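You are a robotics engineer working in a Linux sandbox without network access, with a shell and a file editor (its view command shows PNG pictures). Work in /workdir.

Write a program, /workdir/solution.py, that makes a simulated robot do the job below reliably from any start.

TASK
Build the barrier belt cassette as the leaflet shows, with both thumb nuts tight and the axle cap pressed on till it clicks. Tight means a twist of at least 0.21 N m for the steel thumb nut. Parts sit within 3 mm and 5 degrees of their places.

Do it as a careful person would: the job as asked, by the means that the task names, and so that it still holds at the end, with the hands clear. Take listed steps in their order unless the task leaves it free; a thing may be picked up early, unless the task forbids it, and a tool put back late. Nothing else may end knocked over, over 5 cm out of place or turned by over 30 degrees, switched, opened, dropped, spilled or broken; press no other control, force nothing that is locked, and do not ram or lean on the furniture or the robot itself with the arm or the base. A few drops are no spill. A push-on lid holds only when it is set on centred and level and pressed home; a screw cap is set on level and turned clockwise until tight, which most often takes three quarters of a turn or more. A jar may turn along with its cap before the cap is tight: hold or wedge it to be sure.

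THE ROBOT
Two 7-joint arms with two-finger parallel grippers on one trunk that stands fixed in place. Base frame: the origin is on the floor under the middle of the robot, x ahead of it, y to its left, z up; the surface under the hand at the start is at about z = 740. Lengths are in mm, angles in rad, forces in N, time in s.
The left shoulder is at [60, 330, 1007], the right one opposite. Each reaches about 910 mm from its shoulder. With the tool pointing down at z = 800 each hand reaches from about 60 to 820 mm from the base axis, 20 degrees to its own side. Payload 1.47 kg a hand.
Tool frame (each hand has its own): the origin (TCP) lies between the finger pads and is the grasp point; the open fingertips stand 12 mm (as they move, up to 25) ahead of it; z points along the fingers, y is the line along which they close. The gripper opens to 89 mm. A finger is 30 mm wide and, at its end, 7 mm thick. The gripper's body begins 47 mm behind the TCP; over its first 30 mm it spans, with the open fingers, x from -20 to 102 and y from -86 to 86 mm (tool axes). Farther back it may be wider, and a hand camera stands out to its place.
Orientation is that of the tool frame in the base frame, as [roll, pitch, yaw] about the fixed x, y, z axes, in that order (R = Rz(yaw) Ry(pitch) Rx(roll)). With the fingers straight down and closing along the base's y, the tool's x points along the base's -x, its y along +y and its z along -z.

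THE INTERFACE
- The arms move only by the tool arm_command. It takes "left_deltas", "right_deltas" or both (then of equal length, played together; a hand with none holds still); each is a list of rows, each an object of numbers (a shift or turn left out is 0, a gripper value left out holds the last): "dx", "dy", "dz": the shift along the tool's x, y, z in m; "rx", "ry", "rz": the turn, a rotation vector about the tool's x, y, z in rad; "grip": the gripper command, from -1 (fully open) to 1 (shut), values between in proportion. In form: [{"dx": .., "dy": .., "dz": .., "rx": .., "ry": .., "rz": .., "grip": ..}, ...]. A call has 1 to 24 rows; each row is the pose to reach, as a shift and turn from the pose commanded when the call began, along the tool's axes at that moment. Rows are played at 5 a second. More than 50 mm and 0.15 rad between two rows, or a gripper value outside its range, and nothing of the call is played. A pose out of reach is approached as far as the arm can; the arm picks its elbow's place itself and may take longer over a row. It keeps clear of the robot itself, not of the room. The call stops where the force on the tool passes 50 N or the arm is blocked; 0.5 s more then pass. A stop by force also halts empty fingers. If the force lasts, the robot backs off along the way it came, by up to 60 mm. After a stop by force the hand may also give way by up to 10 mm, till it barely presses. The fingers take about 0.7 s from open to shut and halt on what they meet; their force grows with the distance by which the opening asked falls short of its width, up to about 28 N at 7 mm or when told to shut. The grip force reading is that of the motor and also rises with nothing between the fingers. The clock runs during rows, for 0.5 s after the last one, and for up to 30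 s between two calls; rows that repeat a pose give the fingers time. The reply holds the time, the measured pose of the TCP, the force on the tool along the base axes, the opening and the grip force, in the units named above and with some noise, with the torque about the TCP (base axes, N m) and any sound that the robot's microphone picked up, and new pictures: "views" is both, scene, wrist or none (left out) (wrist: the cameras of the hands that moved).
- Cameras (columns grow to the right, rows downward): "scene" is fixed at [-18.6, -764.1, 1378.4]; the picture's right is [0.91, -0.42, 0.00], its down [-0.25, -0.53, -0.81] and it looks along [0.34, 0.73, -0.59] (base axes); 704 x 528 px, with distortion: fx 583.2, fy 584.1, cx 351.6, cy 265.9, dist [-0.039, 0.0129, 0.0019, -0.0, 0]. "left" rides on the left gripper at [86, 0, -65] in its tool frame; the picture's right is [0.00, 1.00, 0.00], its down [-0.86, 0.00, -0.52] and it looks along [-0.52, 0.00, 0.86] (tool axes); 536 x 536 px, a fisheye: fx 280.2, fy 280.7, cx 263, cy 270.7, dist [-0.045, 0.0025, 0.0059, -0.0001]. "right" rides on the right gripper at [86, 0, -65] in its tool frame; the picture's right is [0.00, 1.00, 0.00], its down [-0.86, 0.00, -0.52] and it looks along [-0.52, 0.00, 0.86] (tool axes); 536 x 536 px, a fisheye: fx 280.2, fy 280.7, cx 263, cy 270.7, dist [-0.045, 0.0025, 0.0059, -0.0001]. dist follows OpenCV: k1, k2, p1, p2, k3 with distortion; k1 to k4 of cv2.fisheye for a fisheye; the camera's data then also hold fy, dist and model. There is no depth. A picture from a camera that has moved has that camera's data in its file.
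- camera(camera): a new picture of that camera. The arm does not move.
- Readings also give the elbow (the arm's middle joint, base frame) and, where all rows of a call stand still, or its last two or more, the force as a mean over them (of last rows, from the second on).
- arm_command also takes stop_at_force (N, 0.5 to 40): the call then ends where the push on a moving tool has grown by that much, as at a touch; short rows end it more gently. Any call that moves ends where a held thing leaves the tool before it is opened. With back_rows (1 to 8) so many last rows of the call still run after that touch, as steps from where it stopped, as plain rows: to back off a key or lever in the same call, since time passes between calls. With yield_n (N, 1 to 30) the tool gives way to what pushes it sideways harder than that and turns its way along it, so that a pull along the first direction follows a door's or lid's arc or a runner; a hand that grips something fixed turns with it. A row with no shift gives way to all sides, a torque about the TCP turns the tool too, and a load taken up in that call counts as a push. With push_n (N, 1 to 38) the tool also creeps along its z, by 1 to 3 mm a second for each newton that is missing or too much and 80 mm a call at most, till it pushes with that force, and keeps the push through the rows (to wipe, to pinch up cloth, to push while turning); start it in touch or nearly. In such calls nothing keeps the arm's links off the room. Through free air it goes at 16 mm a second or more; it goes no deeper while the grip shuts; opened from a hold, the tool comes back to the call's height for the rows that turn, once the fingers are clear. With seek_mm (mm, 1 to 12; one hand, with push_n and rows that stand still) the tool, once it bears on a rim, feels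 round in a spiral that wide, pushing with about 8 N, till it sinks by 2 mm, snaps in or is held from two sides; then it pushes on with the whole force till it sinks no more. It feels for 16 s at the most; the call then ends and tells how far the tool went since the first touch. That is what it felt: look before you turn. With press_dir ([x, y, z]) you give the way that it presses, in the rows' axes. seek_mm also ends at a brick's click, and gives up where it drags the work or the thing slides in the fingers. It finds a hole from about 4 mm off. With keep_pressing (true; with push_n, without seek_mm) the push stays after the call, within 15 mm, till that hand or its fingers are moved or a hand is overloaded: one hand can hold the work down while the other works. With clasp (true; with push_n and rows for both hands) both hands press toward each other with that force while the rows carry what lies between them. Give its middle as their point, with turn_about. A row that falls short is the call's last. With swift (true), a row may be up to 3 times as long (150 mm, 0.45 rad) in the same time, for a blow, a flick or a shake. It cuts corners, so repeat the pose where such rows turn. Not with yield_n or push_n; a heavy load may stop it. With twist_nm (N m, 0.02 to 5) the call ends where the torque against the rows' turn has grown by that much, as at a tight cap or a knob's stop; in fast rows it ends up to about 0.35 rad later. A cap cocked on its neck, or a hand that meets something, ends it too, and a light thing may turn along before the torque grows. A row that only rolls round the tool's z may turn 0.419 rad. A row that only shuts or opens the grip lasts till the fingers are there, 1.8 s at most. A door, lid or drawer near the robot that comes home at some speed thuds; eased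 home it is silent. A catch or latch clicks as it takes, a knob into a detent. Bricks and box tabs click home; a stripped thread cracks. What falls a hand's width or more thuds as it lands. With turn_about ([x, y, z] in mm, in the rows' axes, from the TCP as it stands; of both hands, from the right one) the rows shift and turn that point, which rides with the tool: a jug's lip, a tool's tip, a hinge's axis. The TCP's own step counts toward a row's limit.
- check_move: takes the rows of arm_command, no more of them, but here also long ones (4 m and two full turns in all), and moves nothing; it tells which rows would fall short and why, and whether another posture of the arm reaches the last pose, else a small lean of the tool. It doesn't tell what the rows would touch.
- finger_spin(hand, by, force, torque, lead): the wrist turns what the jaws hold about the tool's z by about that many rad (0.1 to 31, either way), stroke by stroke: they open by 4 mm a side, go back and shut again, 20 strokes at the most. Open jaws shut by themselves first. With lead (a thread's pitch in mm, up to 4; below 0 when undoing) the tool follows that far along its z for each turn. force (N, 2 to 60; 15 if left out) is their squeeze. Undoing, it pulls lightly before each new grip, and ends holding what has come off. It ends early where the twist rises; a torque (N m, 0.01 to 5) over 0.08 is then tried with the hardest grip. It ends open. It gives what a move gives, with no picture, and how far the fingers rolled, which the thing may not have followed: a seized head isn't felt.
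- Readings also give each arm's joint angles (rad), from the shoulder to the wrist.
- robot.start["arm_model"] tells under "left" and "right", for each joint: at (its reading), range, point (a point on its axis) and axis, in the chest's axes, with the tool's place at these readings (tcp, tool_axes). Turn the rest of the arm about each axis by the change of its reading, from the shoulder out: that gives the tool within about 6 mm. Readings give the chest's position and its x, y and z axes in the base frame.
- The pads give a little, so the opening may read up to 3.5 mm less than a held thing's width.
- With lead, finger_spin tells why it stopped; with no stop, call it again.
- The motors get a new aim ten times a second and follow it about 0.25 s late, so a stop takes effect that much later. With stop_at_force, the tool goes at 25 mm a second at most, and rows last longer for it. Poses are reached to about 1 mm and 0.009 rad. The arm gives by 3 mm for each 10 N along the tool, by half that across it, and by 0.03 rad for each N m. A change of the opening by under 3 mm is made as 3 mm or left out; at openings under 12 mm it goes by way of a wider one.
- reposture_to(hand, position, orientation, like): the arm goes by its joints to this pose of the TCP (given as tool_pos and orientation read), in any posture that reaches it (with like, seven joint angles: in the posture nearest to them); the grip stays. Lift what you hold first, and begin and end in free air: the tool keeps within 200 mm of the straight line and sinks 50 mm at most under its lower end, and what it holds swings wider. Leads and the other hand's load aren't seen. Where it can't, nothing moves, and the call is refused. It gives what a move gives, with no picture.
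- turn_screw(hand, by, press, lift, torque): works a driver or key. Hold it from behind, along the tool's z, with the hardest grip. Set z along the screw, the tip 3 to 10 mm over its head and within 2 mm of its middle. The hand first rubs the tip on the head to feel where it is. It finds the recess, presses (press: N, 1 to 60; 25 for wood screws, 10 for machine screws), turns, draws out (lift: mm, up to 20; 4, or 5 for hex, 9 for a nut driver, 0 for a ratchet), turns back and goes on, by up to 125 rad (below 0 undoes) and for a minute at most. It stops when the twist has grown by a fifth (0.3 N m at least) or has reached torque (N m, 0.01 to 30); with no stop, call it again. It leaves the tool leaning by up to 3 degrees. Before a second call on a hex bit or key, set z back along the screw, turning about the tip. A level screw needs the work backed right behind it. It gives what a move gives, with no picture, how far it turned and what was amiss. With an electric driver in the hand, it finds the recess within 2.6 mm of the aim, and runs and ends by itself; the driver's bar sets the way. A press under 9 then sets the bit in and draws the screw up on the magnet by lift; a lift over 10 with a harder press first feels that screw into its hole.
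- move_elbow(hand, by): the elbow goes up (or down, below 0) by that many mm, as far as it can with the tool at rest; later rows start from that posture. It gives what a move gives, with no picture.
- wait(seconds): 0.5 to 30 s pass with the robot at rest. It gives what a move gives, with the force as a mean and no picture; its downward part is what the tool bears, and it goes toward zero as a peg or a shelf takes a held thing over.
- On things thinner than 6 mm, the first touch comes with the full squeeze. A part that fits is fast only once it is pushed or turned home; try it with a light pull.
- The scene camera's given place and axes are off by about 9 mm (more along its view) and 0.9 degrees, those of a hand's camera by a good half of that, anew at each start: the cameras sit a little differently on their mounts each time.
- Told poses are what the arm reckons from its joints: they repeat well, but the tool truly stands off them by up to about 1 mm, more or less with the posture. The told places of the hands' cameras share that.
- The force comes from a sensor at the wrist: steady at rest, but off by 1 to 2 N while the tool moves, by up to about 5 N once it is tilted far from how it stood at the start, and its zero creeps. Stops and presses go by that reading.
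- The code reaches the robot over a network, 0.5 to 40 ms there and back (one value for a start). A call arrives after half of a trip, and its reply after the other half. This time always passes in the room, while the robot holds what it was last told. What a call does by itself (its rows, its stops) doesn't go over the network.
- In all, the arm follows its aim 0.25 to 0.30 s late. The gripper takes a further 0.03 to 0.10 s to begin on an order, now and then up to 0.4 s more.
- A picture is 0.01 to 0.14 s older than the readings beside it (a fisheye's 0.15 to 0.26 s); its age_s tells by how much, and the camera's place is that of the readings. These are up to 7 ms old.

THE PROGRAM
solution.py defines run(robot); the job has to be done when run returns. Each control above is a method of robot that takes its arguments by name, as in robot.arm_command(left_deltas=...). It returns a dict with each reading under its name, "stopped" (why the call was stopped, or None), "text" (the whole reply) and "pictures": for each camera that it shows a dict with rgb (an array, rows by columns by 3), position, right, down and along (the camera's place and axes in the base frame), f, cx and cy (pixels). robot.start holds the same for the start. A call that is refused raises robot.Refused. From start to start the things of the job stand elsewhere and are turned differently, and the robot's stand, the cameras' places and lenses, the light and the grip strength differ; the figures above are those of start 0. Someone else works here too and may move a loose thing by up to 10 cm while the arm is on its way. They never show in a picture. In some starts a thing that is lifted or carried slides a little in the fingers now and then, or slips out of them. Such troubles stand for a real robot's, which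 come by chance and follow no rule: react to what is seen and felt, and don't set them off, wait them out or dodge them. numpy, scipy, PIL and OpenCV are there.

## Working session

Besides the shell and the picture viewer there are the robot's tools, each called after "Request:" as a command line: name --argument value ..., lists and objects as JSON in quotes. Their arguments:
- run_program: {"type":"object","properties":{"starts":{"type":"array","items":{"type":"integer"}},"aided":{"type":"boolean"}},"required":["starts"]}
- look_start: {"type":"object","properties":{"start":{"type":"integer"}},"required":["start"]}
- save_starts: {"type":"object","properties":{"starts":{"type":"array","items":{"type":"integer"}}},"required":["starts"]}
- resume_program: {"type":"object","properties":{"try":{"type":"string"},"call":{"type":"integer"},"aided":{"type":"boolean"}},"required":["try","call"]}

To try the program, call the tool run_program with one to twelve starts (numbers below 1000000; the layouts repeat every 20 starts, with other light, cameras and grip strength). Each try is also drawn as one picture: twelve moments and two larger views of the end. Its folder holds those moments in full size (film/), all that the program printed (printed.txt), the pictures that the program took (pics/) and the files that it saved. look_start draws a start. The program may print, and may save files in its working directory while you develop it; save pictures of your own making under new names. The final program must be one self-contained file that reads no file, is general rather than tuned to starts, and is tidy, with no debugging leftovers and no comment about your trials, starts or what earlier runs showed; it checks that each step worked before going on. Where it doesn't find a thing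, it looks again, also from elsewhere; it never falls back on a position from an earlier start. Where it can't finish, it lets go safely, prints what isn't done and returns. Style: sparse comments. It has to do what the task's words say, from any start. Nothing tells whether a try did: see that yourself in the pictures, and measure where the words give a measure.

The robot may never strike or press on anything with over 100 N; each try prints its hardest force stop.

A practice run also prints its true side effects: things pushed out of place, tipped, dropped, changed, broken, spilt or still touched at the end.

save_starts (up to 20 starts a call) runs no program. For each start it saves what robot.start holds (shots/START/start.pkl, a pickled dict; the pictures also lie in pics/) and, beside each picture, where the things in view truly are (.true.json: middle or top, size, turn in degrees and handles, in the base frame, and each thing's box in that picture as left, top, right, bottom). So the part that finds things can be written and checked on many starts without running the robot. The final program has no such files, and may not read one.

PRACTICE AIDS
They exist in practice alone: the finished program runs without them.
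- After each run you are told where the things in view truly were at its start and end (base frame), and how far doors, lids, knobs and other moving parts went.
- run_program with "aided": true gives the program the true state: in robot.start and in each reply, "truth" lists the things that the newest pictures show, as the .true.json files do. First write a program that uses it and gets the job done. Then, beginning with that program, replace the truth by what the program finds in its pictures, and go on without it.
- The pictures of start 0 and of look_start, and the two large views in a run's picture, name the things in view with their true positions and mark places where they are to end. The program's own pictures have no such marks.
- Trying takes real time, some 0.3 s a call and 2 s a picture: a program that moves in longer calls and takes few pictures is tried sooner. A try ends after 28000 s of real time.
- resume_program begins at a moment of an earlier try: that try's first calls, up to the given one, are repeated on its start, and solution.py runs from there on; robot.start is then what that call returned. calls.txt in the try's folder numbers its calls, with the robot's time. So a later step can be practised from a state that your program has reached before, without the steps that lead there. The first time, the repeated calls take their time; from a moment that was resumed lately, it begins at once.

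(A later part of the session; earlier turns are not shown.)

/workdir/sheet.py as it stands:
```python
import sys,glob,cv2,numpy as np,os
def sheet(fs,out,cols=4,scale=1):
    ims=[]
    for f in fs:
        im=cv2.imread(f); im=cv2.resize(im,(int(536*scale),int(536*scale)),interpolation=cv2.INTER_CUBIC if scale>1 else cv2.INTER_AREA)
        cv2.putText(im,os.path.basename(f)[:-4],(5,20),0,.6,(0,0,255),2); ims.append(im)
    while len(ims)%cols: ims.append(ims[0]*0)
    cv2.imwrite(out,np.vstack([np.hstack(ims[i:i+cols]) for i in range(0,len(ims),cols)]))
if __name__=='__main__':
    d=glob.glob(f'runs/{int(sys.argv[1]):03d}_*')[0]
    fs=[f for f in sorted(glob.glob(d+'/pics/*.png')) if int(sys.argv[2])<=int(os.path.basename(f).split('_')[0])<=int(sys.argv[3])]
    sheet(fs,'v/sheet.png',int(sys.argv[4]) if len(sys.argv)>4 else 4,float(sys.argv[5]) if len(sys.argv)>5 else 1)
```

Request:
run_program --starts '[20,21,22,23,24,25,26,27,28,29]' --aided true

```text
start 20: the program ran to its end; ended at 72 s after 45 calls; force stops 0; side effects: none; picture: runs/007_start20/film.png
truly, at the start (base frame, mm): cassette base middle [385.0, 31.0, 809.0], turned 91.0 degrees; nylon bush middle [538.0, -150.0, 747.0], turned 128.0 degrees; nylon bush middle [516.0, 63.0, 747.0], turned 29.0 degrees; spring drum middle [519.0, -84.0, 747.0], turned 174.0 degrees; red belt spool middle [249.0, -76.0, 765.0], turned -55.0 degrees; brake pad middle [316.0, -426.0, 747.0], turned 177.0 degrees; brake pad middle [464.0, -430.0, 747.0], turned -71.0 degrees; corner pillar middle [293.0, 305.0, 799.0], turned -112.0 degrees; corner pillar middle [272.0, 254.0, 799.0], turned -112.0 degrees; corner pillar middle [348.0, 282.0, 799.0], turned -112.0 degrees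; corner pillar middle [328.0, 231.0, 799.0], turned -112.0 degrees; belt roller middle [252.0, 203.0, 796.0], turned -112.0 degrees; belt roller middle [307.0, 180.0, 796.0], turned -112.0 degrees; wall panel middle [437.0, -256.0, 798.0], turned 1.0 degrees; wall panel middle [437.0, -306.0, 798.0], turned 1.0 degrees; wall panel middle [438.0, -356.0, 798.0], turned 1.0 degrees
truly, at the end (base frame, mm): cassette base middle [385.0, 31.0, 809.0], turned 91.0 degrees; nylon bush middle [538.0, -150.0, 747.0], turned 128.0 degrees; nylon bush middle [516.0, 63.0, 747.0], turned 29.0 degrees; spring drum middle [519.0, -84.0, 747.0], turned 174.0 degrees; red belt spool middle [249.0, -76.0, 765.0], turned -55.0 degrees; brake pad middle [316.0, -426.0, 747.0], turned 177.0 degrees; brake pad middle [464.0, -430.0, 747.0], turned -71.0 degrees; corner pillar middle [293.0, 305.0, 799.0], turned -112.0 degrees; corner pillar middle [272.0, 254.0, 799.0], turned -112.0 degrees; corner pillar middle [348.0, 282.0, 799.0], turned -112.0 degrees; corner pillar middle [328.0, 231.0, 799.0], turned -112.0 degrees; belt roller middle [252.0, 203.0, 796.0], turned -112.0 degrees; belt roller middle [307.0, 180.0, 796.0], turned -112.0 degrees; wall panel middle [437.0, -256.0, 798.0], turned 1.0 degrees; wall panel middle [437.0, -306.0, 798.0], turned 1.0 degrees; wall panel middle [438.0, -356.0, 798.0], turned 1.0 degrees
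True True
right 10.5 [ 379.7 -383.8 1050.1] [-0.187 -0.532  0.017  2.295  0.005  1.377  1.395] [ -41.1 -309.9 1286.2]
right 12.8 [ 560.  -313.8 1049.9] [0.01  0.07  0.021 1.721 0.002 1.349 1.6  ] [ 133.1 -327.9 1296. ]
right 14.8 [ 559.7  -64.1 1049.6] [ 0.476  0.312  0.017  1.405 -0.007  1.426  2.065] [ 184.1 -264.9 1270. ]
right 18.6 [ 379.7  -64.1 1049.9] [ 0.66  -0.215  0.031  2.03   0.005  1.326  2.258] [  50.  -336.2 1303.8]
right 26.9 [449.7  17.5 940.5] [ 7.240e-01  1.970e-01  2.000e-03  1.874e+00  2.000e-03  1.073e+00
 -2.206e+00] [ 142.1 -258.  1284. ]
right 29.9 [382.  -34.7 974.7] [ 7.330e-01 -1.170e-01  9.000e-03  2.149e+00  2.000e-03  1.103e+00
 -7.940e-01] [  72.8 -318.  1304. ]
right 32.9 [319.7  21.3 939.6] [ 0.733 -0.079  0.199  2.21   0.017  1.011  0.78 ] [  74.1 -304.2 1303. ]
right 35.9 [364.2  94.1 975.5] [ 0.761  0.171  0.202  1.812 -0.038  1.161  2.231] [ 125.  -252.9 1287. ]
left 44.3 [ 380.1  213.8 1049.8] [ 0.312 -0.473  0.026  2.251  0.016  1.361  1.904] [ -22.9  354.9 1292.1]
left 48.0 [ 560.4  213.7 1049.3] [ 0.25   0.119 -0.024  1.662  0.002  1.361  1.798] [ 144.   310.1 1292. ]
left 50.2 [ 470.4   14.2 1050. ] [ 0.721  0.133 -0.07   1.642  0.009  1.367  2.222] [ 131.1  272.8 1290. ]
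left 58.3 [447.8  50.6 975.6] [ 5.270e-01  2.300e-02  9.800e-02  1.991e+00 -2.000e-03  1.127e+00
 -2.211e+00] [ 108.   296.2 1299.1]
left 61.3 [376.8  96.6 939.9] [ 0.545 -0.222  0.087  2.354  0.021  1.009 -0.824] [  46.   333.1 1304. ]
left 64.3 [319.3  34.6 975. ] [ 0.461 -0.278  0.358  2.286  0.108  1.119  0.712] [  22.   327.9 1302.2]
left 67.2 [370.2 -33.3 939.8] [ 0.384  0.061  0.489  2.059 -0.033  1.028  2.241] [ 110.1  283.1 1297. ]

start 21: the program ran to its end; ended at 72 s after 45 calls; force stops 0; side effects: none; picture: runs/007_start21/film.png
truly, at the start (base frame, mm): cassette base middle [504.0, 40.0, 809.0], turned -166.0 degrees; nylon bush middle [239.0, -336.0, 747.0], turned 25.0 degrees; nylon bush middle [509.0, -246.0, 747.0], turned -115.0 degrees; spring drum middle [251.0, -124.0, 747.0], turned -134.0 degrees; red belt spool middle [356.0, 46.0, 765.0], turned 117.0 degrees; brake pad middle [308.0, -381.0, 747.0], turned -19.0 degrees; brake pad middle [549.0, -134.0, 747.0], turned -134.0 degrees; corner pillar middle [270.0, 281.0, 799.0], turned -104.0 degrees; corner pillar middle [256.0, 227.0, 799.0], turned -104.0 degrees; corner pillar middle [328.0, 266.0, 799.0], turned -104.0 degrees; corner pillar middle [315.0, 213.0, 799.0], turned -104.0 degrees; belt roller middle [243.0, 174.0, 796.0], turned -104.0 degrees; belt roller middle [301.0, 159.0, 796.0], turned -104.0 degrees; wall panel middle [378.0, -137.0, 798.0], turned 7.0 degrees; wall panel middle [385.0, -187.0, 798.0], turned 7.0 degrees; wall panel middle [391.0, -237.0, 798.0], turned 7.0 degrees
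truly, at the end (base frame, mm): cassette base middle [504.0, 40.0, 809.0], turned -166.0 degrees; nylon bush middle [239.0, -336.0, 747.0], turned 25.0 degrees; nylon bush middle [509.0, -246.0, 747.0], turned -115.0 degrees; spring drum middle [251.0, -124.0, 747.0], turned -134.0 degrees; red belt spool middle [356.0, 46.0, 765.0], turned 117.0 degrees; brake pad middle [308.0, -381.0, 747.0], turned -19.0 degrees; brake pad middle [549.0, -134.0, 747.0], turned -134.0 degrees; corner pillar middle [270.0, 281.0, 799.0], turned -104.0 degrees; corner pillar middle [256.0, 227.0, 799.0], turned -104.0 degrees; corner pillar middle [328.0, 266.0, 799.0], turned -104.0 degrees; corner pillar middle [315.0, 213.0, 799.0], turned -104.0 degrees; belt roller middle [243.0, 174.0, 796.0], turned -104.0 degrees; belt roller middle [301.0, 159.0, 796.0], turned -104.0 degrees; wall panel middle [378.0, -137.0, 798.0], turned 7.0 degrees; wall panel middle [385.0, -187.0, 798.0], turned 7.0 degrees; wall panel middle [391.0, -237.0, 798.0], turned 7.0 degrees
True True
right 10.8 [ 379.7 -384.  1050.2] [-0.182 -0.525  0.009  2.29   0.007  1.382  1.395] [ -39.9 -310.7 1286.9]
right 13.0 [ 559.9 -313.5 1049.2] [-0.005  0.072  0.038  1.721 -0.002  1.351  1.604] [ 133.  -327.9 1296.1]
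right 16.6 [ 559.8  -64.  1049.9] [0.483 0.312 0.007 1.405 0.    1.424 2.059] [ 183.9 -265.  1270.2]
right 20.4 [ 380.5  -64.1 1050.6] [ 0.663 -0.215  0.026  2.028  0.007  1.326  2.255] [  49.9 -336.  1304.1]
right 28.6 [565.8  16.5 939.5] [ 0.457  0.522  0.194  1.421 -0.106  1.21  -2.122] [ 227.  -237.  1234.9]
right 31.5 [491.6 -25.4 974.1] [ 0.567  0.19   0.051  1.787 -0.01   1.164 -0.771] [ 149.  -270.2 1285. ]
right 34.5 [437.9  40.3 939.2] [ 0.757  0.222  0.019  1.845 -0.005  1.077  0.785] [ 142.9 -250.1 1281.1]
right 37.5 [492.6 105.  974.3] [ 0.927  0.51  -0.19   1.339  0.096  1.306  2.129] [ 181.1 -186.  1237.9]
left 45.8 [ 379.6  214.3 1050. ] [ 0.318 -0.473  0.024  2.251  0.01   1.365  1.908] [ -23.   356.1 1292. ]
left 48.0 [ 559.8  213.6 1050.3] [ 0.257  0.115 -0.028  1.665  0.     1.36   1.798] [ 143.   310.1 1291.9]
left 50.2 [ 469.8   14.5 1050.3] [ 0.73   0.131 -0.08   1.646  0.01   1.367  2.218] [ 130.   272.9 1291.1]
left 58.1 [563.4  69.2 974.5] [ 0.271  0.333  0.248  1.6   -0.087  1.22  -2.136] [ 195.1  279.1 1267. ]
left 61.1 [484.6 103.5 940. ] [ 0.34   0.066  0.154  2.044 -0.012  1.033 -0.775] [ 123.8  298.9 1296.1]
left 64.1 [437.8  31.9 974.9] [ 0.456  0.035  0.216  1.979 -0.009  1.127  0.794] [ 110.   293.1 1298. ]
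left 67.1 [500.2 -26.1 940.1] [ 0.634  0.344  0.052  1.674 -0.014  1.126  2.21 ] [ 177.9  240.2 1265. ]

start 22: the program ran to its end; ended at 76 s after 45 calls; force stops 0; side effects: none; picture: runs/007_start22/film.png
truly, at the start (base frame, mm): cassette base middle [343.0, -160.0, 809.0], turned -63.0 degrees; nylon bush middle [337.0, -547.0, 747.0], turned -72.0 degrees; nylon bush middle [315.0, -468.0, 747.0], turned 20.0 degrees; spring drum middle [271.0, -351.0, 747.0], turned -9.0 degrees; red belt spool middle [498.0, -281.0, 765.0], turned -58.0 degrees; brake pad middle [310.0, -286.0, 747.0], turned -53.0 degrees; brake pad middle [477.0, -195.0, 747.0], turned 93.0 degrees; corner pillar middle [244.0, 101.0, 799.0], turned -94.0 degrees; corner pillar middle [240.0, 46.0, 799.0], turned -94.0 degrees; corner pillar middle [303.0, 97.0, 799.0], turned -94.0 degrees; corner pillar middle [300.0, 42.0, 799.0], turned -94.0 degrees; belt roller middle [236.0, -9.0, 796.0], turned -94.0 degrees; belt roller middle [296.0, -13.0, 796.0], turned -94.0 degrees; wall panel middle [438.0, -443.0, 798.0], turned 14.0 degrees; wall panel middle [450.0, -492.0, 798.0], turned 14.0 degrees; wall panel middle [462.0, -540.0, 798.0], turned 14.0 degrees
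truly, at the end (base frame, mm): cassette base middle [343.0, -160.0, 809.0], turned -63.0 degrees; nylon bush middle [337.0, -547.0, 747.0], turned -72.0 degrees; nylon bush middle [315.0, -468.0, 747.0], turned 20.0 degrees; spring drum middle [271.0, -351.0, 747.0], turned -9.0 degrees; red belt spool middle [498.0, -281.0, 765.0], turned -58.0 degrees; brake pad middle [310.0, -286.0, 747.0], turned -53.0 degrees; brake pad middle [477.0, -195.0, 747.0], turned 93.0 degrees; corner pillar middle [244.0, 101.0, 799.0], turned -94.0 degrees; corner pillar middle [240.0, 46.0, 799.0], turned -94.0 degrees; corner pillar middle [303.0, 97.0, 799.0], turned -94.0 degrees; corner pillar middle [300.0, 42.0, 799.0], turned -94.0 degrees; belt roller middle [236.0, -9.0, 796.0], turned -94.0 degrees; belt roller middle [296.0, -13.0, 796.0], turned -94.0 degrees; wall panel middle [438.0, -443.0, 798.0], turned 14.0 degrees; wall panel middle [450.0, -492.0, 798.0], turned 14.0 degrees; wall panel middle [462.0, -540.0, 798.0], turned 14.0 degrees
True True
right 11.1 [ 380.1 -384.7 1050. ] [-0.183 -0.527  0.01   2.292  0.007  1.379  1.396] [ -40.1 -311.  1286.9]
right 14.8 [ 559.9 -314.2 1049.8] [-0.014  0.072  0.047  1.717 -0.002  1.354  1.606] [ 132.9 -329.  1295.1]
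right 18.4 [ 560.4  -64.  1050.6] [ 4.800e-01  3.160e-01  9.000e-03  1.396e+00 -2.000e-03  1.429e+00
  2.061e+00] [ 185.1 -263.9 1269. ]
right 22.1 [ 379.5  -63.9 1050.3] [ 0.658 -0.215  0.031  2.03   0.009  1.328  2.258] [  50.  -336.  1303.9]
right 30.1 [ 400.2 -192.2  940.2] [ 1.075 -0.394 -0.641  2.433 -0.269  1.047 -2.03 ] [  52.9 -410.1 1294. ]
right 33.0 [ 321.3 -222.3  974.9] [ 0.705 -0.7   -0.26   2.599 -0.178  1.229 -0.674] [ -45.9 -436.9 1264.1]
right 36.0 [ 278.5 -149.5  940.1] [ 0.49  -0.651  0.183  2.681  0.12   1.107  0.742] [ -65.2 -386.  1271.1]
right 39.0 [342.  -94.2 974.5] [ 0.141 -0.398  0.497  2.361  0.204  1.143  2.072] [ -13.9 -314.9 1295.2]
left 47.2 [ 379.9  213.9 1050.5] [ 0.312 -0.471  0.03   2.25   0.01   1.367  1.904] [ -23.   355.1 1292.2]
left 50.2 [ 559.7  214.1 1050.1] [ 0.25   0.113 -0.023  1.667  0.002  1.36   1.792] [ 142.8  310.1 1292. ]
left 53.8 [ 469.9   14.4 1050.3] [ 0.733  0.129 -0.084  1.646  0.01   1.365  2.217] [ 130.   273.2 1291.1]
left 62.6 [ 409.2 -160.6  974.3] [ 0.59   0.497  0.485  1.407 -0.232  1.295 -2.049] [ 195.9  209.1 1242. ]
left 65.6 [354.6 -95.9 940. ] [ 0.644  0.19   0.346  1.901 -0.073  1.059 -0.721] [ 132.1  253.9 1285. ]
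left 68.6 [ 281.5 -138.2  975. ] [ 0.833  0.162  0.319  1.829 -0.059  1.159  0.829] [ 113.   247.9 1288. ]
left 71.6 [ 310.  -217.6  939.9] [ 1.025  0.475  0.152  1.487 -0.075  1.185  2.236] [ 147.   172.  1244.1]

start 23: the program ran to its end; ended at 74 s after 45 calls; force stops 0; side effects: none; picture: runs/007_start23/film.png
truly, at the start (base frame, mm): cassette base middle [548.0, 37.0, 809.0], turned -170.0 degrees; nylon bush middle [422.0, -40.0, 747.0], turned -140.0 degrees; nylon bush middle [389.0, 38.0, 747.0], turned -169.0 degrees; spring drum middle [400.0, -194.0, 747.0], turned -57.0 degrees; red belt spool middle [671.0, -239.0, 765.0], turned -174.0 degrees; brake pad middle [380.0, -321.0, 747.0], turned -146.0 degrees; brake pad middle [482.0, -63.0, 747.0], turned -2.0 degrees; corner pillar middle [369.0, 215.0, 799.0], turned -88.0 degrees; corner pillar middle [371.0, 160.0, 799.0], turned -88.0 degrees; corner pillar middle [429.0, 217.0, 799.0], turned -88.0 degrees; corner pillar middle [431.0, 162.0, 799.0], turned -88.0 degrees; belt roller middle [373.0, 105.0, 796.0], turned -88.0 degrees; belt roller middle [433.0, 107.0, 796.0], turned -88.0 degrees; wall panel middle [555.0, -200.0, 798.0], turned 0.0 degrees; wall panel middle [555.0, -250.0, 798.0], turned 0.0 degrees; wall panel middle [555.0, -300.0, 798.0], turned 0.0 degrees
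truly, at the end (base frame, mm): cassette base middle [548.0, 37.0, 809.0], turned -170.0 degrees; nylon bush middle [422.0, -40.0, 747.0], turned -140.0 degrees; nylon bush middle [389.0, 38.0, 747.0], turned -169.0 degrees; spring drum middle [400.0, -194.0, 747.0], turned -57.0 degrees; red belt spool middle [671.0, -239.0, 765.0], turned -174.0 degrees; brake pad middle [380.0, -321.0, 747.0], turned -146.0 degrees; brake pad middle [482.0, -63.0, 747.0], turned -2.0 degrees; corner pillar middle [369.0, 215.0, 799.0], turned -88.0 degrees; corner pillar middle [371.0, 160.0, 799.0], turned -88.0 degrees; corner pillar middle [429.0, 217.0, 799.0], turned -88.0 degrees; corner pillar middle [431.0, 162.0, 799.0], turned -88.0 degrees; belt roller middle [373.0, 105.0, 796.0], turned -88.0 degrees; belt roller middle [433.0, 107.0, 796.0], turned -88.0 degrees; wall panel middle [555.0, -200.0, 798.0], turned 0.0 degrees; wall panel middle [555.0, -250.0, 798.0], turned 0.0 degrees; wall panel middle [555.0, -300.0, 798.0], turned 0.0 degrees
True True
right 10.0 [ 380.  -384.  1050.2] [-0.182 -0.527  0.01   2.29   0.009  1.381  1.396] [ -40.  -311.  1287.1]
right 13.8 [ 559.8 -314.2 1049.8] [0.    0.072 0.031 1.719 0.002 1.353 1.602] [ 133.  -328.1 1296.1]
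right 16.0 [ 559.6  -63.8 1050.1] [0.478 0.312 0.012 1.403 0.    1.426 2.061] [ 184.1 -265.  1270. ]
right 19.0 [ 380.   -64.1 1050.1] [ 0.656 -0.215  0.031  2.03   0.01   1.326  2.257] [  49.9 -336.  1304.1]
right 27.9 [608.8  11.2 940.1] [ 0.401  0.663  0.243  1.201 -0.154  1.293 -2.103] [ 258.  -231.9 1206. ]
right 30.8 [532.7 -27.8 975.3] [ 0.508  0.302  0.07   1.632 -0.019  1.206 -0.763] [ 178.1 -260.  1270.9]
right 33.8 [482.8  40.4 939.4] [ 0.744  0.333 -0.026  1.689  0.007  1.124  0.77 ] [ 168.1 -233.1 1267. ]
right 36.8 [539.8 103.  974.1] [ 0.89   0.663 -0.26   1.105  0.161  1.393  2.107] [ 209.  -166.9 1206.2]
left 45.3 [ 380.4  214.  1050.2] [ 0.311 -0.469  0.031  2.248  0.01   1.365  1.908] [ -22.1  355.1 1291.9]
left 49.1 [ 560.   214.5 1050.4] [ 0.248  0.119 -0.023  1.658  0.003  1.367  1.796] [ 143.9  309.8 1292. ]
left 52.7 [ 469.9   14.  1049.8] [ 0.724  0.133 -0.075  1.642  0.01   1.368  2.218] [ 131.1  273.  1290.2]
left 60.6 [605.9  68.  975.2] [ 0.257  0.48   0.255  1.388 -0.12   1.292 -2.114] [ 231.1  270.8 1243. ]
left 63.6 [525.9  98.7 940.2] [ 0.358  0.188  0.112  1.89  -0.024  1.061 -0.761] [ 157.   288.2 1285. ]
left 66.5 [482.8  26.3 975.1] [ 0.541  0.162  0.089  1.82  -0.019  1.157  0.796] [ 142.1  274.9 1287.9]
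left 69.5 [546.9 -29.5 939.7] [ 0.684  0.487 -0.061  1.463  0.026  1.196  2.178] [ 204.   216.2 1240.9]

start 24: the program ran to its end; ended at 72 s after 45 calls; force stops 0; side effects: none; picture: runs/007_start24/film.png
truly, at the start (base frame, mm): cassette base middle [356.0, 41.0, 809.0], turned -88.0 degrees; nylon bush middle [471.0, -202.0, 747.0], turned 54.0 degrees; nylon bush middle [551.0, -28.0, 747.0], turned -161.0 degrees; spring drum middle [368.0, -141.0, 747.0], turned -120.0 degrees; red belt spool middle [477.0, 82.0, 765.0], turned 171.0 degrees; brake pad middle [261.0, -138.0, 747.0], turned 16.0 degrees; brake pad middle [212.0, -85.0, 747.0], turned -170.0 degrees; corner pillar middle [260.0, 267.0, 799.0], turned -88.0 degrees; corner pillar middle [261.0, 212.0, 799.0], turned -88.0 degrees; corner pillar middle [320.0, 269.0, 799.0], turned -88.0 degrees; corner pillar middle [321.0, 214.0, 799.0], turned -88.0 degrees; belt roller middle [263.0, 157.0, 796.0], turned -88.0 degrees; belt roller middle [323.0, 159.0, 796.0], turned -88.0 degrees; wall panel middle [353.0, -300.0, 798.0], turned 29.0 degrees; wall panel middle [377.0, -344.0, 798.0], turned 29.0 degrees; wall panel middle [402.0, -387.0, 798.0], turned 29.0 degrees
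truly, at the end (base frame, mm): cassette base middle [356.0, 41.0, 809.0], turned -88.0 degrees; nylon bush middle [471.0, -202.0, 747.0], turned 54.0 degrees; nylon bush middle [551.0, -28.0, 747.0], turned -161.0 degrees; spring drum middle [368.0, -141.0, 747.0], turned -120.0 degrees; red belt spool middle [477.0, 82.0, 765.0], turned 171.0 degrees; brake pad middle [261.0, -138.0, 747.0], turned 16.0 degrees; brake pad middle [212.0, -85.0, 747.0], turned -170.0 degrees; corner pillar middle [260.0, 267.0, 799.0], turned -88.0 degrees; corner pillar middle [261.0, 212.0, 799.0], turned -88.0 degrees; corner pillar middle [320.0, 269.0, 799.0], turned -88.0 degrees; corner pillar middle [321.0, 214.0, 799.0], turned -88.0 degrees; belt roller middle [263.0, 157.0, 796.0], turned -88.0 degrees; belt roller middle [323.0, 159.0, 796.0], turned -88.0 degrees; wall panel middle [353.0, -300.0, 798.0], turned 29.0 degrees; wall panel middle [377.0, -344.0, 798.0], turned 29.0 degrees; wall panel middle [402.0, -387.0, 798.0], turned 29.0 degrees
True True
right 10.2 [ 380.  -384.1 1050.1] [-1.800e-01 -5.310e-01  1.000e-02  2.295e+00  2.000e-03  1.375e+00
  1.400e+00] [ -40.9 -311.  1286.1]
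right 12.5 [ 560.5 -314.  1050.1] [ 0.021  0.07   0.014  1.719 -0.005  1.349  1.606] [ 133.  -328.  1295.9]
right 14.5 [ 560.4  -63.8 1049.8] [ 0.48   0.314  0.012  1.403 -0.007  1.424  2.063] [ 183.9 -264.9 1270.2]
right 18.3 [ 379.8  -63.7 1050.1] [ 0.661 -0.213  0.03   2.028  0.005  1.326  2.258] [  51.2 -335.  1304. ]
right 26.8 [420.9  31.4 939.9] [ 0.691  0.161  0.099  1.925 -0.017  1.056 -2.197] [ 132.  -263.1 1288.1]
right 29.8 [357.8 -25.4 975.2] [ 7.960e-01 -1.500e-01  0.000e+00  2.182e+00  2.000e-03  1.107e+00
 -7.980e-01] [  66.  -324.  1304.8]
right 32.8 [291.4  27.3 939.7] [ 0.771 -0.117  0.22   2.25   0.026  1.007  0.777] [  63.9 -310.  1303.8]
right 35.8 [332.6 102.5 974.6] [ 0.773  0.136  0.248  1.861 -0.033  1.15   2.232] [ 115.  -257.8 1290. ]
left 44.2 [ 380.   214.  1049.9] [ 0.316 -0.469  0.026  2.248  0.01   1.365  1.904] [ -22.1  355.  1292. ]
left 46.5 [ 560.1  214.2 1050.4] [ 0.253  0.115 -0.026  1.665  0.003  1.36   1.792] [ 143.  310. 1292.]
left 50.1 [ 470.1   14.2 1050.4] [ 0.737  0.129 -0.087  1.646  0.01   1.363  2.218] [ 129.9  273.2 1291. ]
left 58.4 [419.2  58.4 974.8] [ 6.300e-01 -6.500e-02  1.700e-02  2.089e+00  2.000e-03  1.121e+00
 -2.225e+00] [  86.8  309.  1303.1]
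left 61.4 [349.2 106.6 939.8] [ 0.581 -0.319  0.073  2.445  0.024  1.018 -0.831] [  22.1  349.9 1302. ]
left 64.5 [289.7  46.  975.4] [ 0.447 -0.391  0.4    2.372  0.161  1.134  0.681] [  -9.2  340.  1295.8]
left 67.5 [340.2 -23.9 940. ] [ 0.257 -0.037  0.639  2.154  0.026  1.019  2.201] [  83.   292.  1300.9]

start 25: the program ran to its end; ended at 73 s after 45 calls; force stops 0; side effects: none; picture: runs/007_start25/film.png
truly, at the start (base frame, mm): cassette base middle [362.0, -212.0, 809.0], turned 83.0 degrees; nylon bush middle [301.0, 9.0, 747.0], turned -150.0 degrees; nylon bush middle [528.0, -132.0, 747.0], turned -76.0 degrees; spring drum middle [570.0, -37.0, 747.0], turned -104.0 degrees; red belt spool middle [442.0, -28.0, 765.0], turned 160.0 degrees; brake pad middle [335.0, -359.0, 747.0], turned -108.0 degrees; brake pad middle [640.0, -294.0, 747.0], turned 15.0 degrees; corner pillar middle [370.0, 252.0, 799.0], turned -82.0 degrees; corner pillar middle [378.0, 198.0, 799.0], turned -82.0 degrees; corner pillar middle [429.0, 261.0, 799.0], turned -82.0 degrees; corner pillar middle [437.0, 206.0, 799.0], turned -82.0 degrees; belt roller middle [386.0, 143.0, 796.0], turned -82.0 degrees; belt roller middle [445.0, 152.0, 796.0], turned -82.0 degrees; wall panel middle [504.0, -252.0, 798.0], turned 12.0 degrees; wall panel middle [515.0, -301.0, 798.0], turned 12.0 degrees; wall panel middle [525.0, -350.0, 798.0], turned 12.0 degrees
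truly, at the end (base frame, mm): cassette base middle [362.0, -212.0, 809.0], turned 83.0 degrees; nylon bush middle [301.0, 9.0, 747.0], turned -150.0 degrees; nylon bush middle [528.0, -132.0, 747.0], turned -76.0 degrees; spring drum middle [570.0, -37.0, 747.0], turned -104.0 degrees; red belt spool middle [442.0, -28.0, 765.0], turned 160.0 degrees; brake pad middle [335.0, -359.0, 747.0], turned -108.0 degrees; brake pad middle [640.0, -294.0, 747.0], turned 15.0 degrees; corner pillar middle [370.0, 252.0, 799.0], turned -82.0 degrees; corner pillar middle [378.0, 198.0, 799.0], turned -82.0 degrees; corner pillar middle [429.0, 261.0, 799.0], turned -82.0 degrees; corner pillar middle [437.0, 206.0, 799.0], turned -82.0 degrees; belt roller middle [386.0, 143.0, 796.0], turned -82.0 degrees; belt roller middle [445.0, 152.0, 796.0], turned -82.0 degrees; wall panel middle [504.0, -252.0, 798.0], turned 12.0 degrees; wall panel middle [515.0, -301.0, 798.0], turned 12.0 degrees; wall panel middle [525.0, -350.0, 798.0], turned 12.0 degrees
True True
right 10.2 [ 379.8 -384.  1050.4] [-0.176 -0.527  0.005  2.292  0.005  1.381  1.395] [ -40.8 -312.  1287.1]
right 12.7 [ 560.4 -313.6 1049.9] [-0.016  0.073  0.049  1.716  0.     1.354  1.6  ] [ 134.  -329.  1294.9]
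right 14.8 [ 560.   -63.6 1050.2] [4.850e-01 3.120e-01 5.000e-03 1.403e+00 2.000e-03 1.424e+00 2.056e+00] [ 183.9 -265.1 1270.1]
right 18.7 [ 379.8  -63.5 1049.5] [ 0.66  -0.215  0.03   2.032  0.01   1.323  2.255] [  50.  -334.8 1304. ]
right 26.5 [ 412.6 -254.1  940.2] [ 1.065 -0.482 -0.778  2.447 -0.38   1.084 -1.932] [  42.1 -438.2 1283.9]
right 29.5 [ 329.6 -269.9  975.2] [ 0.642 -0.749 -0.347  2.609 -0.244  1.257 -0.613] [ -60.  -442.  1254.8]
right 32.6 [ 298.7 -191.4  939.9] [ 0.421 -0.672  0.099  2.7    0.063  1.115  0.796] [ -71. -383. 1269.]
right 35.6 [ 372.2 -147.2  975.2] [ 0.082 -0.4    0.4    2.379  0.168  1.143  2.107] [ -11.2 -315.  1295.9]
left 44.0 [ 379.8  213.8 1050.2] [ 0.316 -0.475  0.028  2.253  0.009  1.363  1.908] [ -23.1  355.8 1292.2]
left 46.3 [ 560.2  214.3 1050.1] [ 0.251  0.115 -0.026  1.667  0.003  1.358  1.794] [ 143.1  310.  1291.9]
left 50.0 [ 470.3   13.8 1049.7] [ 0.724  0.131 -0.073  1.648  0.009  1.361  2.218] [ 130.   272.9 1291.1]
left 58.8 [ 427.  -213.5  975.5] [ 0.675  0.777  0.572  0.988 -0.389  1.478 -2.011] [ 227.   160.  1185.1]
left 61.8 [ 374.1 -147.5  940.4] [ 0.644  0.387  0.412  1.648 -0.166  1.14  -0.66 ] [ 171.   220.  1259.9]
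left 64.9 [ 300.1 -188.9  975.8] [ 0.906  0.353  0.279  1.573 -0.101  1.232  0.84 ] [ 140.2  204.1 1265.2]
left 67.9 [ 328.1 -269.1  940.6] [ 1.14   0.703  0.016  1.115 -0.01   1.325  2.187] [ 154.7  121.1 1195.9]

start 26: the program ran to its end; ended at 69 s after 45 calls; force stops 0; side effects: none; picture: runs/007_start26/film.png
truly, at the start (base frame, mm): cassette base middle [302.0, -49.0, 809.0], turned 173.0 degrees; nylon bush middle [518.0, 26.0, 747.0], turned 48.0 degrees; nylon bush middle [607.0, -410.0, 747.0], turned 102.0 degrees; spring drum middle [357.0, -288.0, 747.0], turned -10.0 degrees; red belt spool middle [541.0, -149.0, 765.0], turned 8.0 degrees; brake pad middle [414.0, -86.0, 747.0], turned -106.0 degrees; brake pad middle [422.0, -177.0, 747.0], turned -157.0 degrees; corner pillar middle [261.0, 240.0, 799.0], turned -101.0 degrees; corner pillar middle [250.0, 186.0, 799.0], turned -101.0 degrees; corner pillar middle [320.0, 228.0, 799.0], turned -101.0 degrees; corner pillar middle [309.0, 174.0, 799.0], turned -101.0 degrees; belt roller middle [240.0, 132.0, 796.0], turned -101.0 degrees; belt roller middle [299.0, 120.0, 796.0], turned -101.0 degrees; wall panel middle [455.0, -300.0, 798.0], turned 0.0 degrees; wall panel middle [455.0, -350.0, 798.0], turned 0.0 degrees; wall panel middle [455.0, -400.0, 798.0], turned 0.0 degrees
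truly, at the end (base frame, mm): cassette base middle [302.0, -49.0, 809.0], turned 173.0 degrees; nylon bush middle [518.0, 26.0, 747.0], turned 48.0 degrees; nylon bush middle [607.0, -410.0, 747.0], turned 102.0 degrees; spring drum middle [357.0, -288.0, 747.0], turned -10.0 degrees; red belt spool middle [541.0, -149.0, 765.0], turned 8.0 degrees; brake pad middle [414.0, -86.0, 747.0], turned -106.0 degrees; brake pad middle [422.0, -177.0, 747.0], turned -157.0 degrees; corner pillar middle [261.0, 240.0, 799.0], turned -101.0 degrees; corner pillar middle [250.0, 186.0, 799.0], turned -101.0 degrees; corner pillar middle [320.0, 228.0, 799.0], turned -101.0 degrees; corner pillar middle [309.0, 174.0, 799.0], turned -101.0 degrees; belt roller middle [240.0, 132.0, 796.0], turned -101.0 degrees; belt roller middle [299.0, 120.0, 796.0], turned -101.0 degrees; wall panel middle [455.0, -300.0, 798.0], turned 0.0 degrees; wall panel middle [455.0, -350.0, 798.0], turned 0.0 degrees; wall panel middle [455.0, -400.0, 798.0], turned 0.0 degrees
True True
right 10.2 [ 379.7 -384.2 1049.7] [-1.760e-01 -5.290e-01  9.000e-03  2.293e+00  2.000e-03  1.379e+00
  1.401e+00] [ -40.9 -311.1 1286.1]
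right 12.5 [ 560.4 -313.7 1050.3] [ 0.002  0.072  0.033  1.717 -0.003  1.351  1.606] [ 133.  -328.  1296.1]
right 14.7 [ 559.6  -64.1 1049.9] [ 0.483  0.312  0.009  1.403 -0.003  1.426  2.061] [ 184.1 -265.1 1270. ]
right 16.9 [ 379.9  -63.6 1049.7] [ 0.667 -0.213  0.026  2.028  0.005  1.326  2.26 ] [  50.9 -335.  1304.1]
right 25.2 [367.  -61.2 939.5] [ 1.052 -0.18  -0.321  2.306 -0.063  1.011 -2.187] [  73.  -341.  1304.2]
right 28.2 [ 301.3 -115.2  974.7] [ 0.841 -0.518 -0.103  2.499 -0.049  1.154 -0.784] [  -2.  -407.9 1287.1]
right 31.2 [237.3 -59.3 939.4] [ 0.67  -0.494  0.297  2.567  0.157  1.058  0.691] [ -24.1 -376.8 1289.1]
right 34.2 [280.7  13.3 975.1] [ 0.368 -0.255  0.585  2.239  0.155  1.119  2.107] [  20.  -314.1 1302. ]
left 42.5 [ 379.8  213.8 1050.1] [ 0.321 -0.469  0.021  2.248  0.01   1.367  1.904] [ -21.9  356.  1291.9]
left 44.8 [ 559.9  213.7 1050.5] [ 0.257  0.115 -0.031  1.663  0.003  1.361  1.796] [ 143.   310.1 1292. ]
left 46.8 [ 469.8   14.  1050.1] [ 0.698  0.129 -0.045  1.646  0.007  1.365  2.224] [ 130.2  274.  1291. ]
left 55.4 [368.  -46.  975.4] [ 0.625  0.052  0.265  1.957 -0.014  1.134 -2.201] [ 105.   280.1 1297. ]
left 58.4 [310.9  16.5 940.1] [ 0.677 -0.201  0.209  2.332  0.049  1.005 -0.846] [  47.   327.1 1304. ]
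left 61.3 [238.9 -28.6 975.1] [ 0.599 -0.265  0.469  2.264  0.134  1.117  0.688] [  20.2  328.  1302. ]
left 64.3 [ 271.9 -107.6  939.7] [ 0.536  0.098  0.599  2.025 -0.058  1.037  2.253] [ 107.  268. 1294.]

start 27: the program ran to its end; ended at 72 s after 45 calls; force stops 0; side effects: none; picture: runs/007_start27/film.png
truly, at the start (base frame, mm): cassette base middle [400.0, 108.0, 809.0], turned 88.0 degrees; nylon bush middle [455.0, -61.0, 747.0], turned 130.0 degrees; nylon bush middle [560.0, 45.0, 747.0], turned -22.0 degrees; spring drum middle [300.0, -126.0, 747.0], turned -105.0 degrees; red belt spool middle [573.0, 137.0, 765.0], turned -130.0 degrees; brake pad middle [521.0, -119.0, 747.0], turned -32.0 degrees; brake pad middle [544.0, -40.0, 747.0], turned 64.0 degrees; corner pillar middle [318.0, 335.0, 799.0], turned -98.0 degrees; corner pillar middle [310.0, 281.0, 799.0], turned -98.0 degrees; corner pillar middle [377.0, 327.0, 799.0], turned -98.0 degrees; corner pillar middle [370.0, 273.0, 799.0], turned -98.0 degrees; belt roller middle [303.0, 227.0, 796.0], turned -98.0 degrees; belt roller middle [362.0, 218.0, 796.0], turned -98.0 degrees; wall panel middle [490.0, -247.0, 798.0], turned 11.0 degrees; wall panel middle [500.0, -296.0, 798.0], turned 11.0 degrees; wall panel middle [509.0, -345.0, 798.0], turned 11.0 degrees
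truly, at the end (base frame, mm): cassette base middle [400.0, 108.0, 809.0], turned 88.0 degrees; nylon bush middle [455.0, -61.0, 747.0], turned 130.0 degrees; nylon bush middle [560.0, 45.0, 747.0], turned -22.0 degrees; spring drum middle [300.0, -126.0, 747.0], turned -105.0 degrees; red belt spool middle [573.0, 137.0, 765.0], turned -130.0 degrees; brake pad middle [521.0, -119.0, 747.0], turned -32.0 degrees; brake pad middle [544.0, -40.0, 747.0], turned 64.0 degrees; corner pillar middle [318.0, 335.0, 799.0], turned -98.0 degrees; corner pillar middle [310.0, 281.0, 799.0], turned -98.0 degrees; corner pillar middle [377.0, 327.0, 799.0], turned -98.0 degrees; corner pillar middle [370.0, 273.0, 799.0], turned -98.0 degrees; belt roller middle [303.0, 227.0, 796.0], turned -98.0 degrees; belt roller middle [362.0, 218.0, 796.0], turned -98.0 degrees; wall panel middle [490.0, -247.0, 798.0], turned 11.0 degrees; wall panel middle [500.0, -296.0, 798.0], turned 11.0 degrees; wall panel middle [509.0, -345.0, 798.0], turned 11.0 degrees
True True
right 10.0 [ 379.7 -383.6 1049.9] [-0.178 -0.527  0.009  2.292  0.007  1.381  1.398] [ -39.8 -310.9 1287. ]
right 12.4 [ 560.1 -314.2 1049.7] [-0.01   0.073  0.042  1.716  0.     1.354  1.602] [ 133.7 -328.2 1295.1]
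right 16.0 [ 559.5  -63.7 1049.8] [ 4.780e-01  3.140e-01  1.400e-02  1.401e+00 -2.000e-03  1.428e+00
  2.059e+00] [ 184.  -265.  1269.1]
right 18.2 [ 380.1  -64.4 1049.9] [ 0.648 -0.215  0.038  2.028  0.012  1.328  2.251] [  50.1 -335.2 1303.9]
right 26.8 [465.4  99.6 940. ] [ 0.604  0.442  0.264  1.548 -0.127  1.169 -2.11 ] [ 193.2 -222.  1249.9]
right 29.7 [402.2  42.2 974.9] [ 0.682  0.119  0.152  1.876 -0.019  1.154 -0.763] [ 122.  -269.2 1292. ]
right 32.7 [336.2  94.1 939.3] [ 0.838  0.15   0.166  1.943 -0.033  1.054  0.803] [ 117.  -253.9 1289. ]
right 35.7 [375.5 169.3 975.1] [ 1.031  0.41  -0.03   1.477  0.014  1.255  2.187] [ 146.2 -189.1 1255.1]
left 44.0 [ 379.7  214.  1049.7] [ 0.314 -0.471  0.028  2.25   0.01   1.367  1.902] [ -22.  355. 1292.]
left 46.4 [ 560.1  213.9 1050.5] [ 0.253  0.117 -0.024  1.662  0.     1.363  1.801] [ 144.1  309.9 1291.9]
left 50.0 [ 469.8   13.9 1050.5] [ 0.723  0.133 -0.07   1.642  0.009  1.368  2.22 ] [ 130.  273. 1291.]
left 58.1 [459.2 138.2 974.8] [ 0.555 -0.091 -0.105  2.119 -0.007  1.114 -2.22 ] [  83.9  321.  1303.9]
left 61.1 [381.  170.6 939.6] [ 0.478 -0.347 -0.014  2.471 -0.009  1.014 -0.801] [  15.9  354.1 1300.1]
left 64.1 [334.4 100.4 975.2] [ 0.335 -0.407  0.323  2.395  0.138  1.136  0.698] [ -11.9  336.9 1296.1]
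left 67.0 [396.9  41.8 939.9] [ 0.143 -0.065  0.555  2.183  0.04   1.018  2.189] [  81.9  299.  1301.9]

start 28: the program ran to its end; ended at 71 s after 45 calls; force stops 0; side effects: none; picture: runs/007_start28/film.png
truly, at the start (base frame, mm): cassette base middle [498.0, 49.0, 809.0], turned 82.0 degrees; nylon bush middle [364.0, -367.0, 747.0], turned 142.0 degrees; nylon bush middle [619.0, -65.0, 747.0], turned -178.0 degrees; spring drum middle [622.0, 62.0, 747.0], turned -67.0 degrees; red belt spool middle [570.0, -159.0, 765.0], turned 111.0 degrees; brake pad middle [343.0, -15.0, 747.0], turned 159.0 degrees; brake pad middle [405.0, -221.0, 747.0], turned -72.0 degrees; corner pillar middle [406.0, 313.0, 799.0], turned -82.0 degrees; corner pillar middle [413.0, 259.0, 799.0], turned -82.0 degrees; corner pillar middle [465.0, 322.0, 799.0], turned -82.0 degrees; corner pillar middle [473.0, 267.0, 799.0], turned -82.0 degrees; belt roller middle [421.0, 204.0, 796.0], turned -82.0 degrees; belt roller middle [481.0, 213.0, 796.0], turned -82.0 degrees; wall panel middle [556.0, -285.0, 798.0], turned 15.0 degrees; wall panel middle [569.0, -333.0, 798.0], turned 15.0 degrees; wall panel middle [581.0, -381.0, 798.0], turned 15.0 degrees
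truly, at the end (base frame, mm): cassette base middle [498.0, 49.0, 809.0], turned 82.0 degrees; nylon bush middle [364.0, -367.0, 747.0], turned 142.0 degrees; nylon bush middle [619.0, -65.0, 747.0], turned -178.0 degrees; spring drum middle [622.0, 62.0, 747.0], turned -67.0 degrees; red belt spool middle [570.0, -159.0, 765.0], turned 111.0 degrees; brake pad middle [343.0, -15.0, 747.0], turned 159.0 degrees; brake pad middle [405.0, -221.0, 747.0], turned -72.0 degrees; corner pillar middle [406.0, 313.0, 799.0], turned -82.0 degrees; corner pillar middle [413.0, 259.0, 799.0], turned -82.0 degrees; corner pillar middle [465.0, 322.0, 799.0], turned -82.0 degrees; corner pillar middle [473.0, 267.0, 799.0], turned -82.0 degrees; belt roller middle [421.0, 204.0, 796.0], turned -82.0 degrees; belt roller middle [481.0, 213.0, 796.0], turned -82.0 degrees; wall panel middle [556.0, -285.0, 798.0], turned 15.0 degrees; wall panel middle [569.0, -333.0, 798.0], turned 15.0 degrees; wall panel middle [581.0, -381.0, 798.0], turned 15.0 degrees
True True
right 10.5 [ 380.  -383.6 1050.1] [-0.182 -0.532  0.012  2.295  0.005  1.375  1.396] [ -41.9 -311.  1285.9]
right 12.8 [ 560.3 -314.  1049.7] [ 0.     0.072  0.033  1.719 -0.003  1.351  1.606] [ 132.9 -328.  1296.1]
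right 14.9 [ 559.6  -64.  1049.6] [ 0.485  0.312  0.005  1.405 -0.003  1.424  2.061] [ 184.1 -264.  1269.9]
right 17.9 [ 380.3  -63.7 1049.7] [ 0.668 -0.213  0.023  2.028  0.003  1.326  2.26 ] [  50.8 -335.9 1304. ]
right 26.7 [560.2  27.7 940.5] [ 0.468  0.525  0.204  1.415 -0.106  1.21  -2.129] [ 226.1 -233.9 1235.1]
right 29.7 [487.7 -16.2 975.6] [ 0.578  0.195  0.061  1.775 -0.012  1.171 -0.77 ] [ 149.1 -267.9 1284. ]
right 32.6 [431.8  47.4 940. ] [ 0.77   0.223  0.024  1.841 -0.007  1.079  0.78 ] [ 141.7 -248.  1280.9]
right 35.5 [485.3 113.1 975.1] [ 0.941  0.511 -0.187  1.333  0.096  1.307  2.129] [ 178.9 -183.9 1237. ]
left 43.8 [ 379.6  214.1 1049.6] [ 0.314 -0.471  0.026  2.25   0.012  1.367  1.902] [ -22.1  355.  1291.8]
left 46.0 [ 560.4  214.1 1050. ] [ 0.251  0.119 -0.026  1.662  0.002  1.363  1.792] [ 144.   310.  1292.2]
left 49.6 [ 469.8   14.5 1050. ] [ 0.737  0.131 -0.087  1.644  0.012  1.367  2.218] [ 130.1  273.  1290.9]
left 57.5 [556.9  78.7 975. ] [ 0.283  0.293  0.215  1.653 -0.065  1.203 -2.154] [ 185.2  282.  1273. ]
left 60.4 [478.3 111.3 940.2] [ 0.347  0.033  0.138  2.084 -0.007  1.021 -0.78 ] [ 116.   302.2 1298.1]
left 63.4 [432.1  40.4 974.5] [ 0.44   0.003  0.223  2.016 -0.007  1.122  0.798] [ 102.   297.1 1300. ]
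left 66.3 [495.2 -17.1 940. ] [ 0.609  0.312  0.072  1.721 -0.021  1.11   2.21 ] [ 171.9  247.  1270.1]

start 29: the program ran to its end; ended at 71 s after 45 calls; force stops 0; side effects: none; picture: runs/007_start29/film.png
truly, at the start (base frame, mm): cassette base middle [522.0, -113.0, 809.0], turned 88.0 degrees; nylon bush middle [303.0, -447.0, 747.0], turned 52.0 degrees; nylon bush middle [462.0, -580.0, 747.0], turned -142.0 degrees; spring drum middle [297.0, -244.0, 747.0], turned 129.0 degrees; red belt spool middle [408.0, -297.0, 765.0], turned 144.0 degrees; brake pad middle [270.0, 35.0, 747.0], turned -97.0 degrees; brake pad middle [320.0, -44.0, 747.0], turned -124.0 degrees; corner pillar middle [352.0, 233.0, 799.0], turned -94.0 degrees; corner pillar middle [348.0, 178.0, 799.0], turned -94.0 degrees; corner pillar middle [411.0, 229.0, 799.0], turned -94.0 degrees; corner pillar middle [408.0, 174.0, 799.0], turned -94.0 degrees; belt roller middle [344.0, 123.0, 796.0], turned -94.0 degrees; belt roller middle [404.0, 119.0, 796.0], turned -94.0 degrees; wall panel middle [561.0, -253.0, 798.0], turned 3.0 degrees; wall panel middle [563.0, -303.0, 798.0], turned 3.0 degrees; wall panel middle [566.0, -353.0, 798.0], turned 3.0 degrees
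truly, at the end (base frame, mm): cassette base middle [522.0, -113.0, 809.0], turned 88.0 degrees; nylon bush middle [303.0, -447.0, 747.0], turned 52.0 degrees; nylon bush middle [462.0, -580.0, 747.0], turned -142.0 degrees; spring drum middle [297.0, -244.0, 747.0], turned 129.0 degrees; red belt spool middle [408.0, -297.0, 765.0], turned 144.0 degrees; brake pad middle [270.0, 35.0, 747.0], turned -97.0 degrees; brake pad middle [320.0, -44.0, 747.0], turned -124.0 degrees; corner pillar middle [352.0, 233.0, 799.0], turned -94.0 degrees; corner pillar middle [348.0, 178.0, 799.0], turned -94.0 degrees; corner pillar middle [411.0, 229.0, 799.0], turned -94.0 degrees; corner pillar middle [408.0, 174.0, 799.0], turned -94.0 degrees; belt roller middle [344.0, 123.0, 796.0], turned -94.0 degrees; belt roller middle [404.0, 119.0, 796.0], turned -94.0 degrees; wall panel middle [561.0, -253.0, 798.0], turned 3.0 degrees; wall panel middle [563.0, -303.0, 798.0], turned 3.0 degrees; wall panel middle [566.0, -353.0, 798.0], turned 3.0 degrees
True True
right 10.5 [ 380.3 -383.5 1049.9] [-0.183 -0.527  0.012  2.292  0.007  1.379  1.393] [ -40.1 -310.8 1286.9]
right 12.9 [ 560.4 -314.2 1049.7] [-0.009  0.073  0.042  1.716 -0.002  1.354  1.599] [ 134.  -327.9 1295. ]
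right 16.5 [ 560.1  -63.7 1049.8] [ 0.476  0.312  0.016  1.403 -0.005  1.424  2.065] [ 184.  -265.  1270.1]
right 20.3 [ 379.6  -63.9 1050.6] [ 0.66  -0.216  0.031  2.03   0.007  1.326  2.262] [  49.9 -336.  1304. ]
right 28.1 [ 576.5 -150.3  938.9] [ 0.457  0.281 -0.138  1.77   0.047  1.094 -2.231] [ 180.9 -279.  1274.1]
right 31.1 [ 494.2 -172.6  975.1] [ 0.531 -0.03  -0.18   2.051 -0.007  1.122 -0.782] [ 102.1 -316.  1301. ]
right 34.0 [457.1 -95.6 939.6] [ 5.860e-01  2.000e-03 -5.200e-02  2.121e+00 -3.000e-03  1.021e+00
  7.920e-01] [ 106.1 -303.  1300. ]
right 37.0 [527.4 -47.1 975. ] [ 0.7    0.255 -0.176  1.702  0.045  1.189  2.169] [ 161.  -257.  1277.9]
left 45.4 [ 380.4  213.9 1050.1] [ 0.314 -0.469  0.028  2.248  0.01   1.367  1.906] [ -22.   355.1 1291.9]
left 47.7 [ 559.8  213.6 1050.1] [ 0.255  0.113 -0.026  1.667  0.     1.36   1.801] [ 142.9  309.9 1291.9]
left 49.8 [ 469.6   13.9 1050.1] [ 0.742  0.133 -0.093  1.644  0.012  1.367  2.22 ] [ 130.   272.  1290.9]
left 58.2 [585.2 -94.8 974.5] [ 0.49   0.88   0.452  0.771 -0.342  1.546 -2.059] [ 274.9  188.9 1158. ]
left 61.2 [515.  -47.6 940.3] [ 0.464  0.445  0.286  1.546 -0.134  1.169 -0.682] [ 206.8  239.9 1250.1]
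left 64.2 [ 456.2 -108.6  974.8] [ 0.731  0.414  0.133  1.477 -0.056  1.253  0.805] [ 178.   213.9 1254.1]
left 67.2 [ 506.  -176.8  940.1] [ 0.892  0.815 -0.086  0.932  0.065  1.4    2.149] [ 220.   139.  1170.1]
```

```bash
cd /workdir && ls runs/007_start20/pics | grep png | tr '\n' ' ' && python3 - <<'EOF'
import glob
from sheet import sheet
fs=[f for f in sorted(glob.glob('runs/007_start22/pics/*.png')) if '000_' not in f]
sheet(fs,'v/sheet.png',5,.72)
EOF
```

```text
000_left.png 000_right.png 000_scene.png 006_right.png 010_right.png 013_right.png 017_right.png 021_right.png 024_right.png 026_right.png 029_right.png 035_left.png 038_left.png 042_left.png 046_left.png 049_left.png 051_left.png 054_left.png 
```

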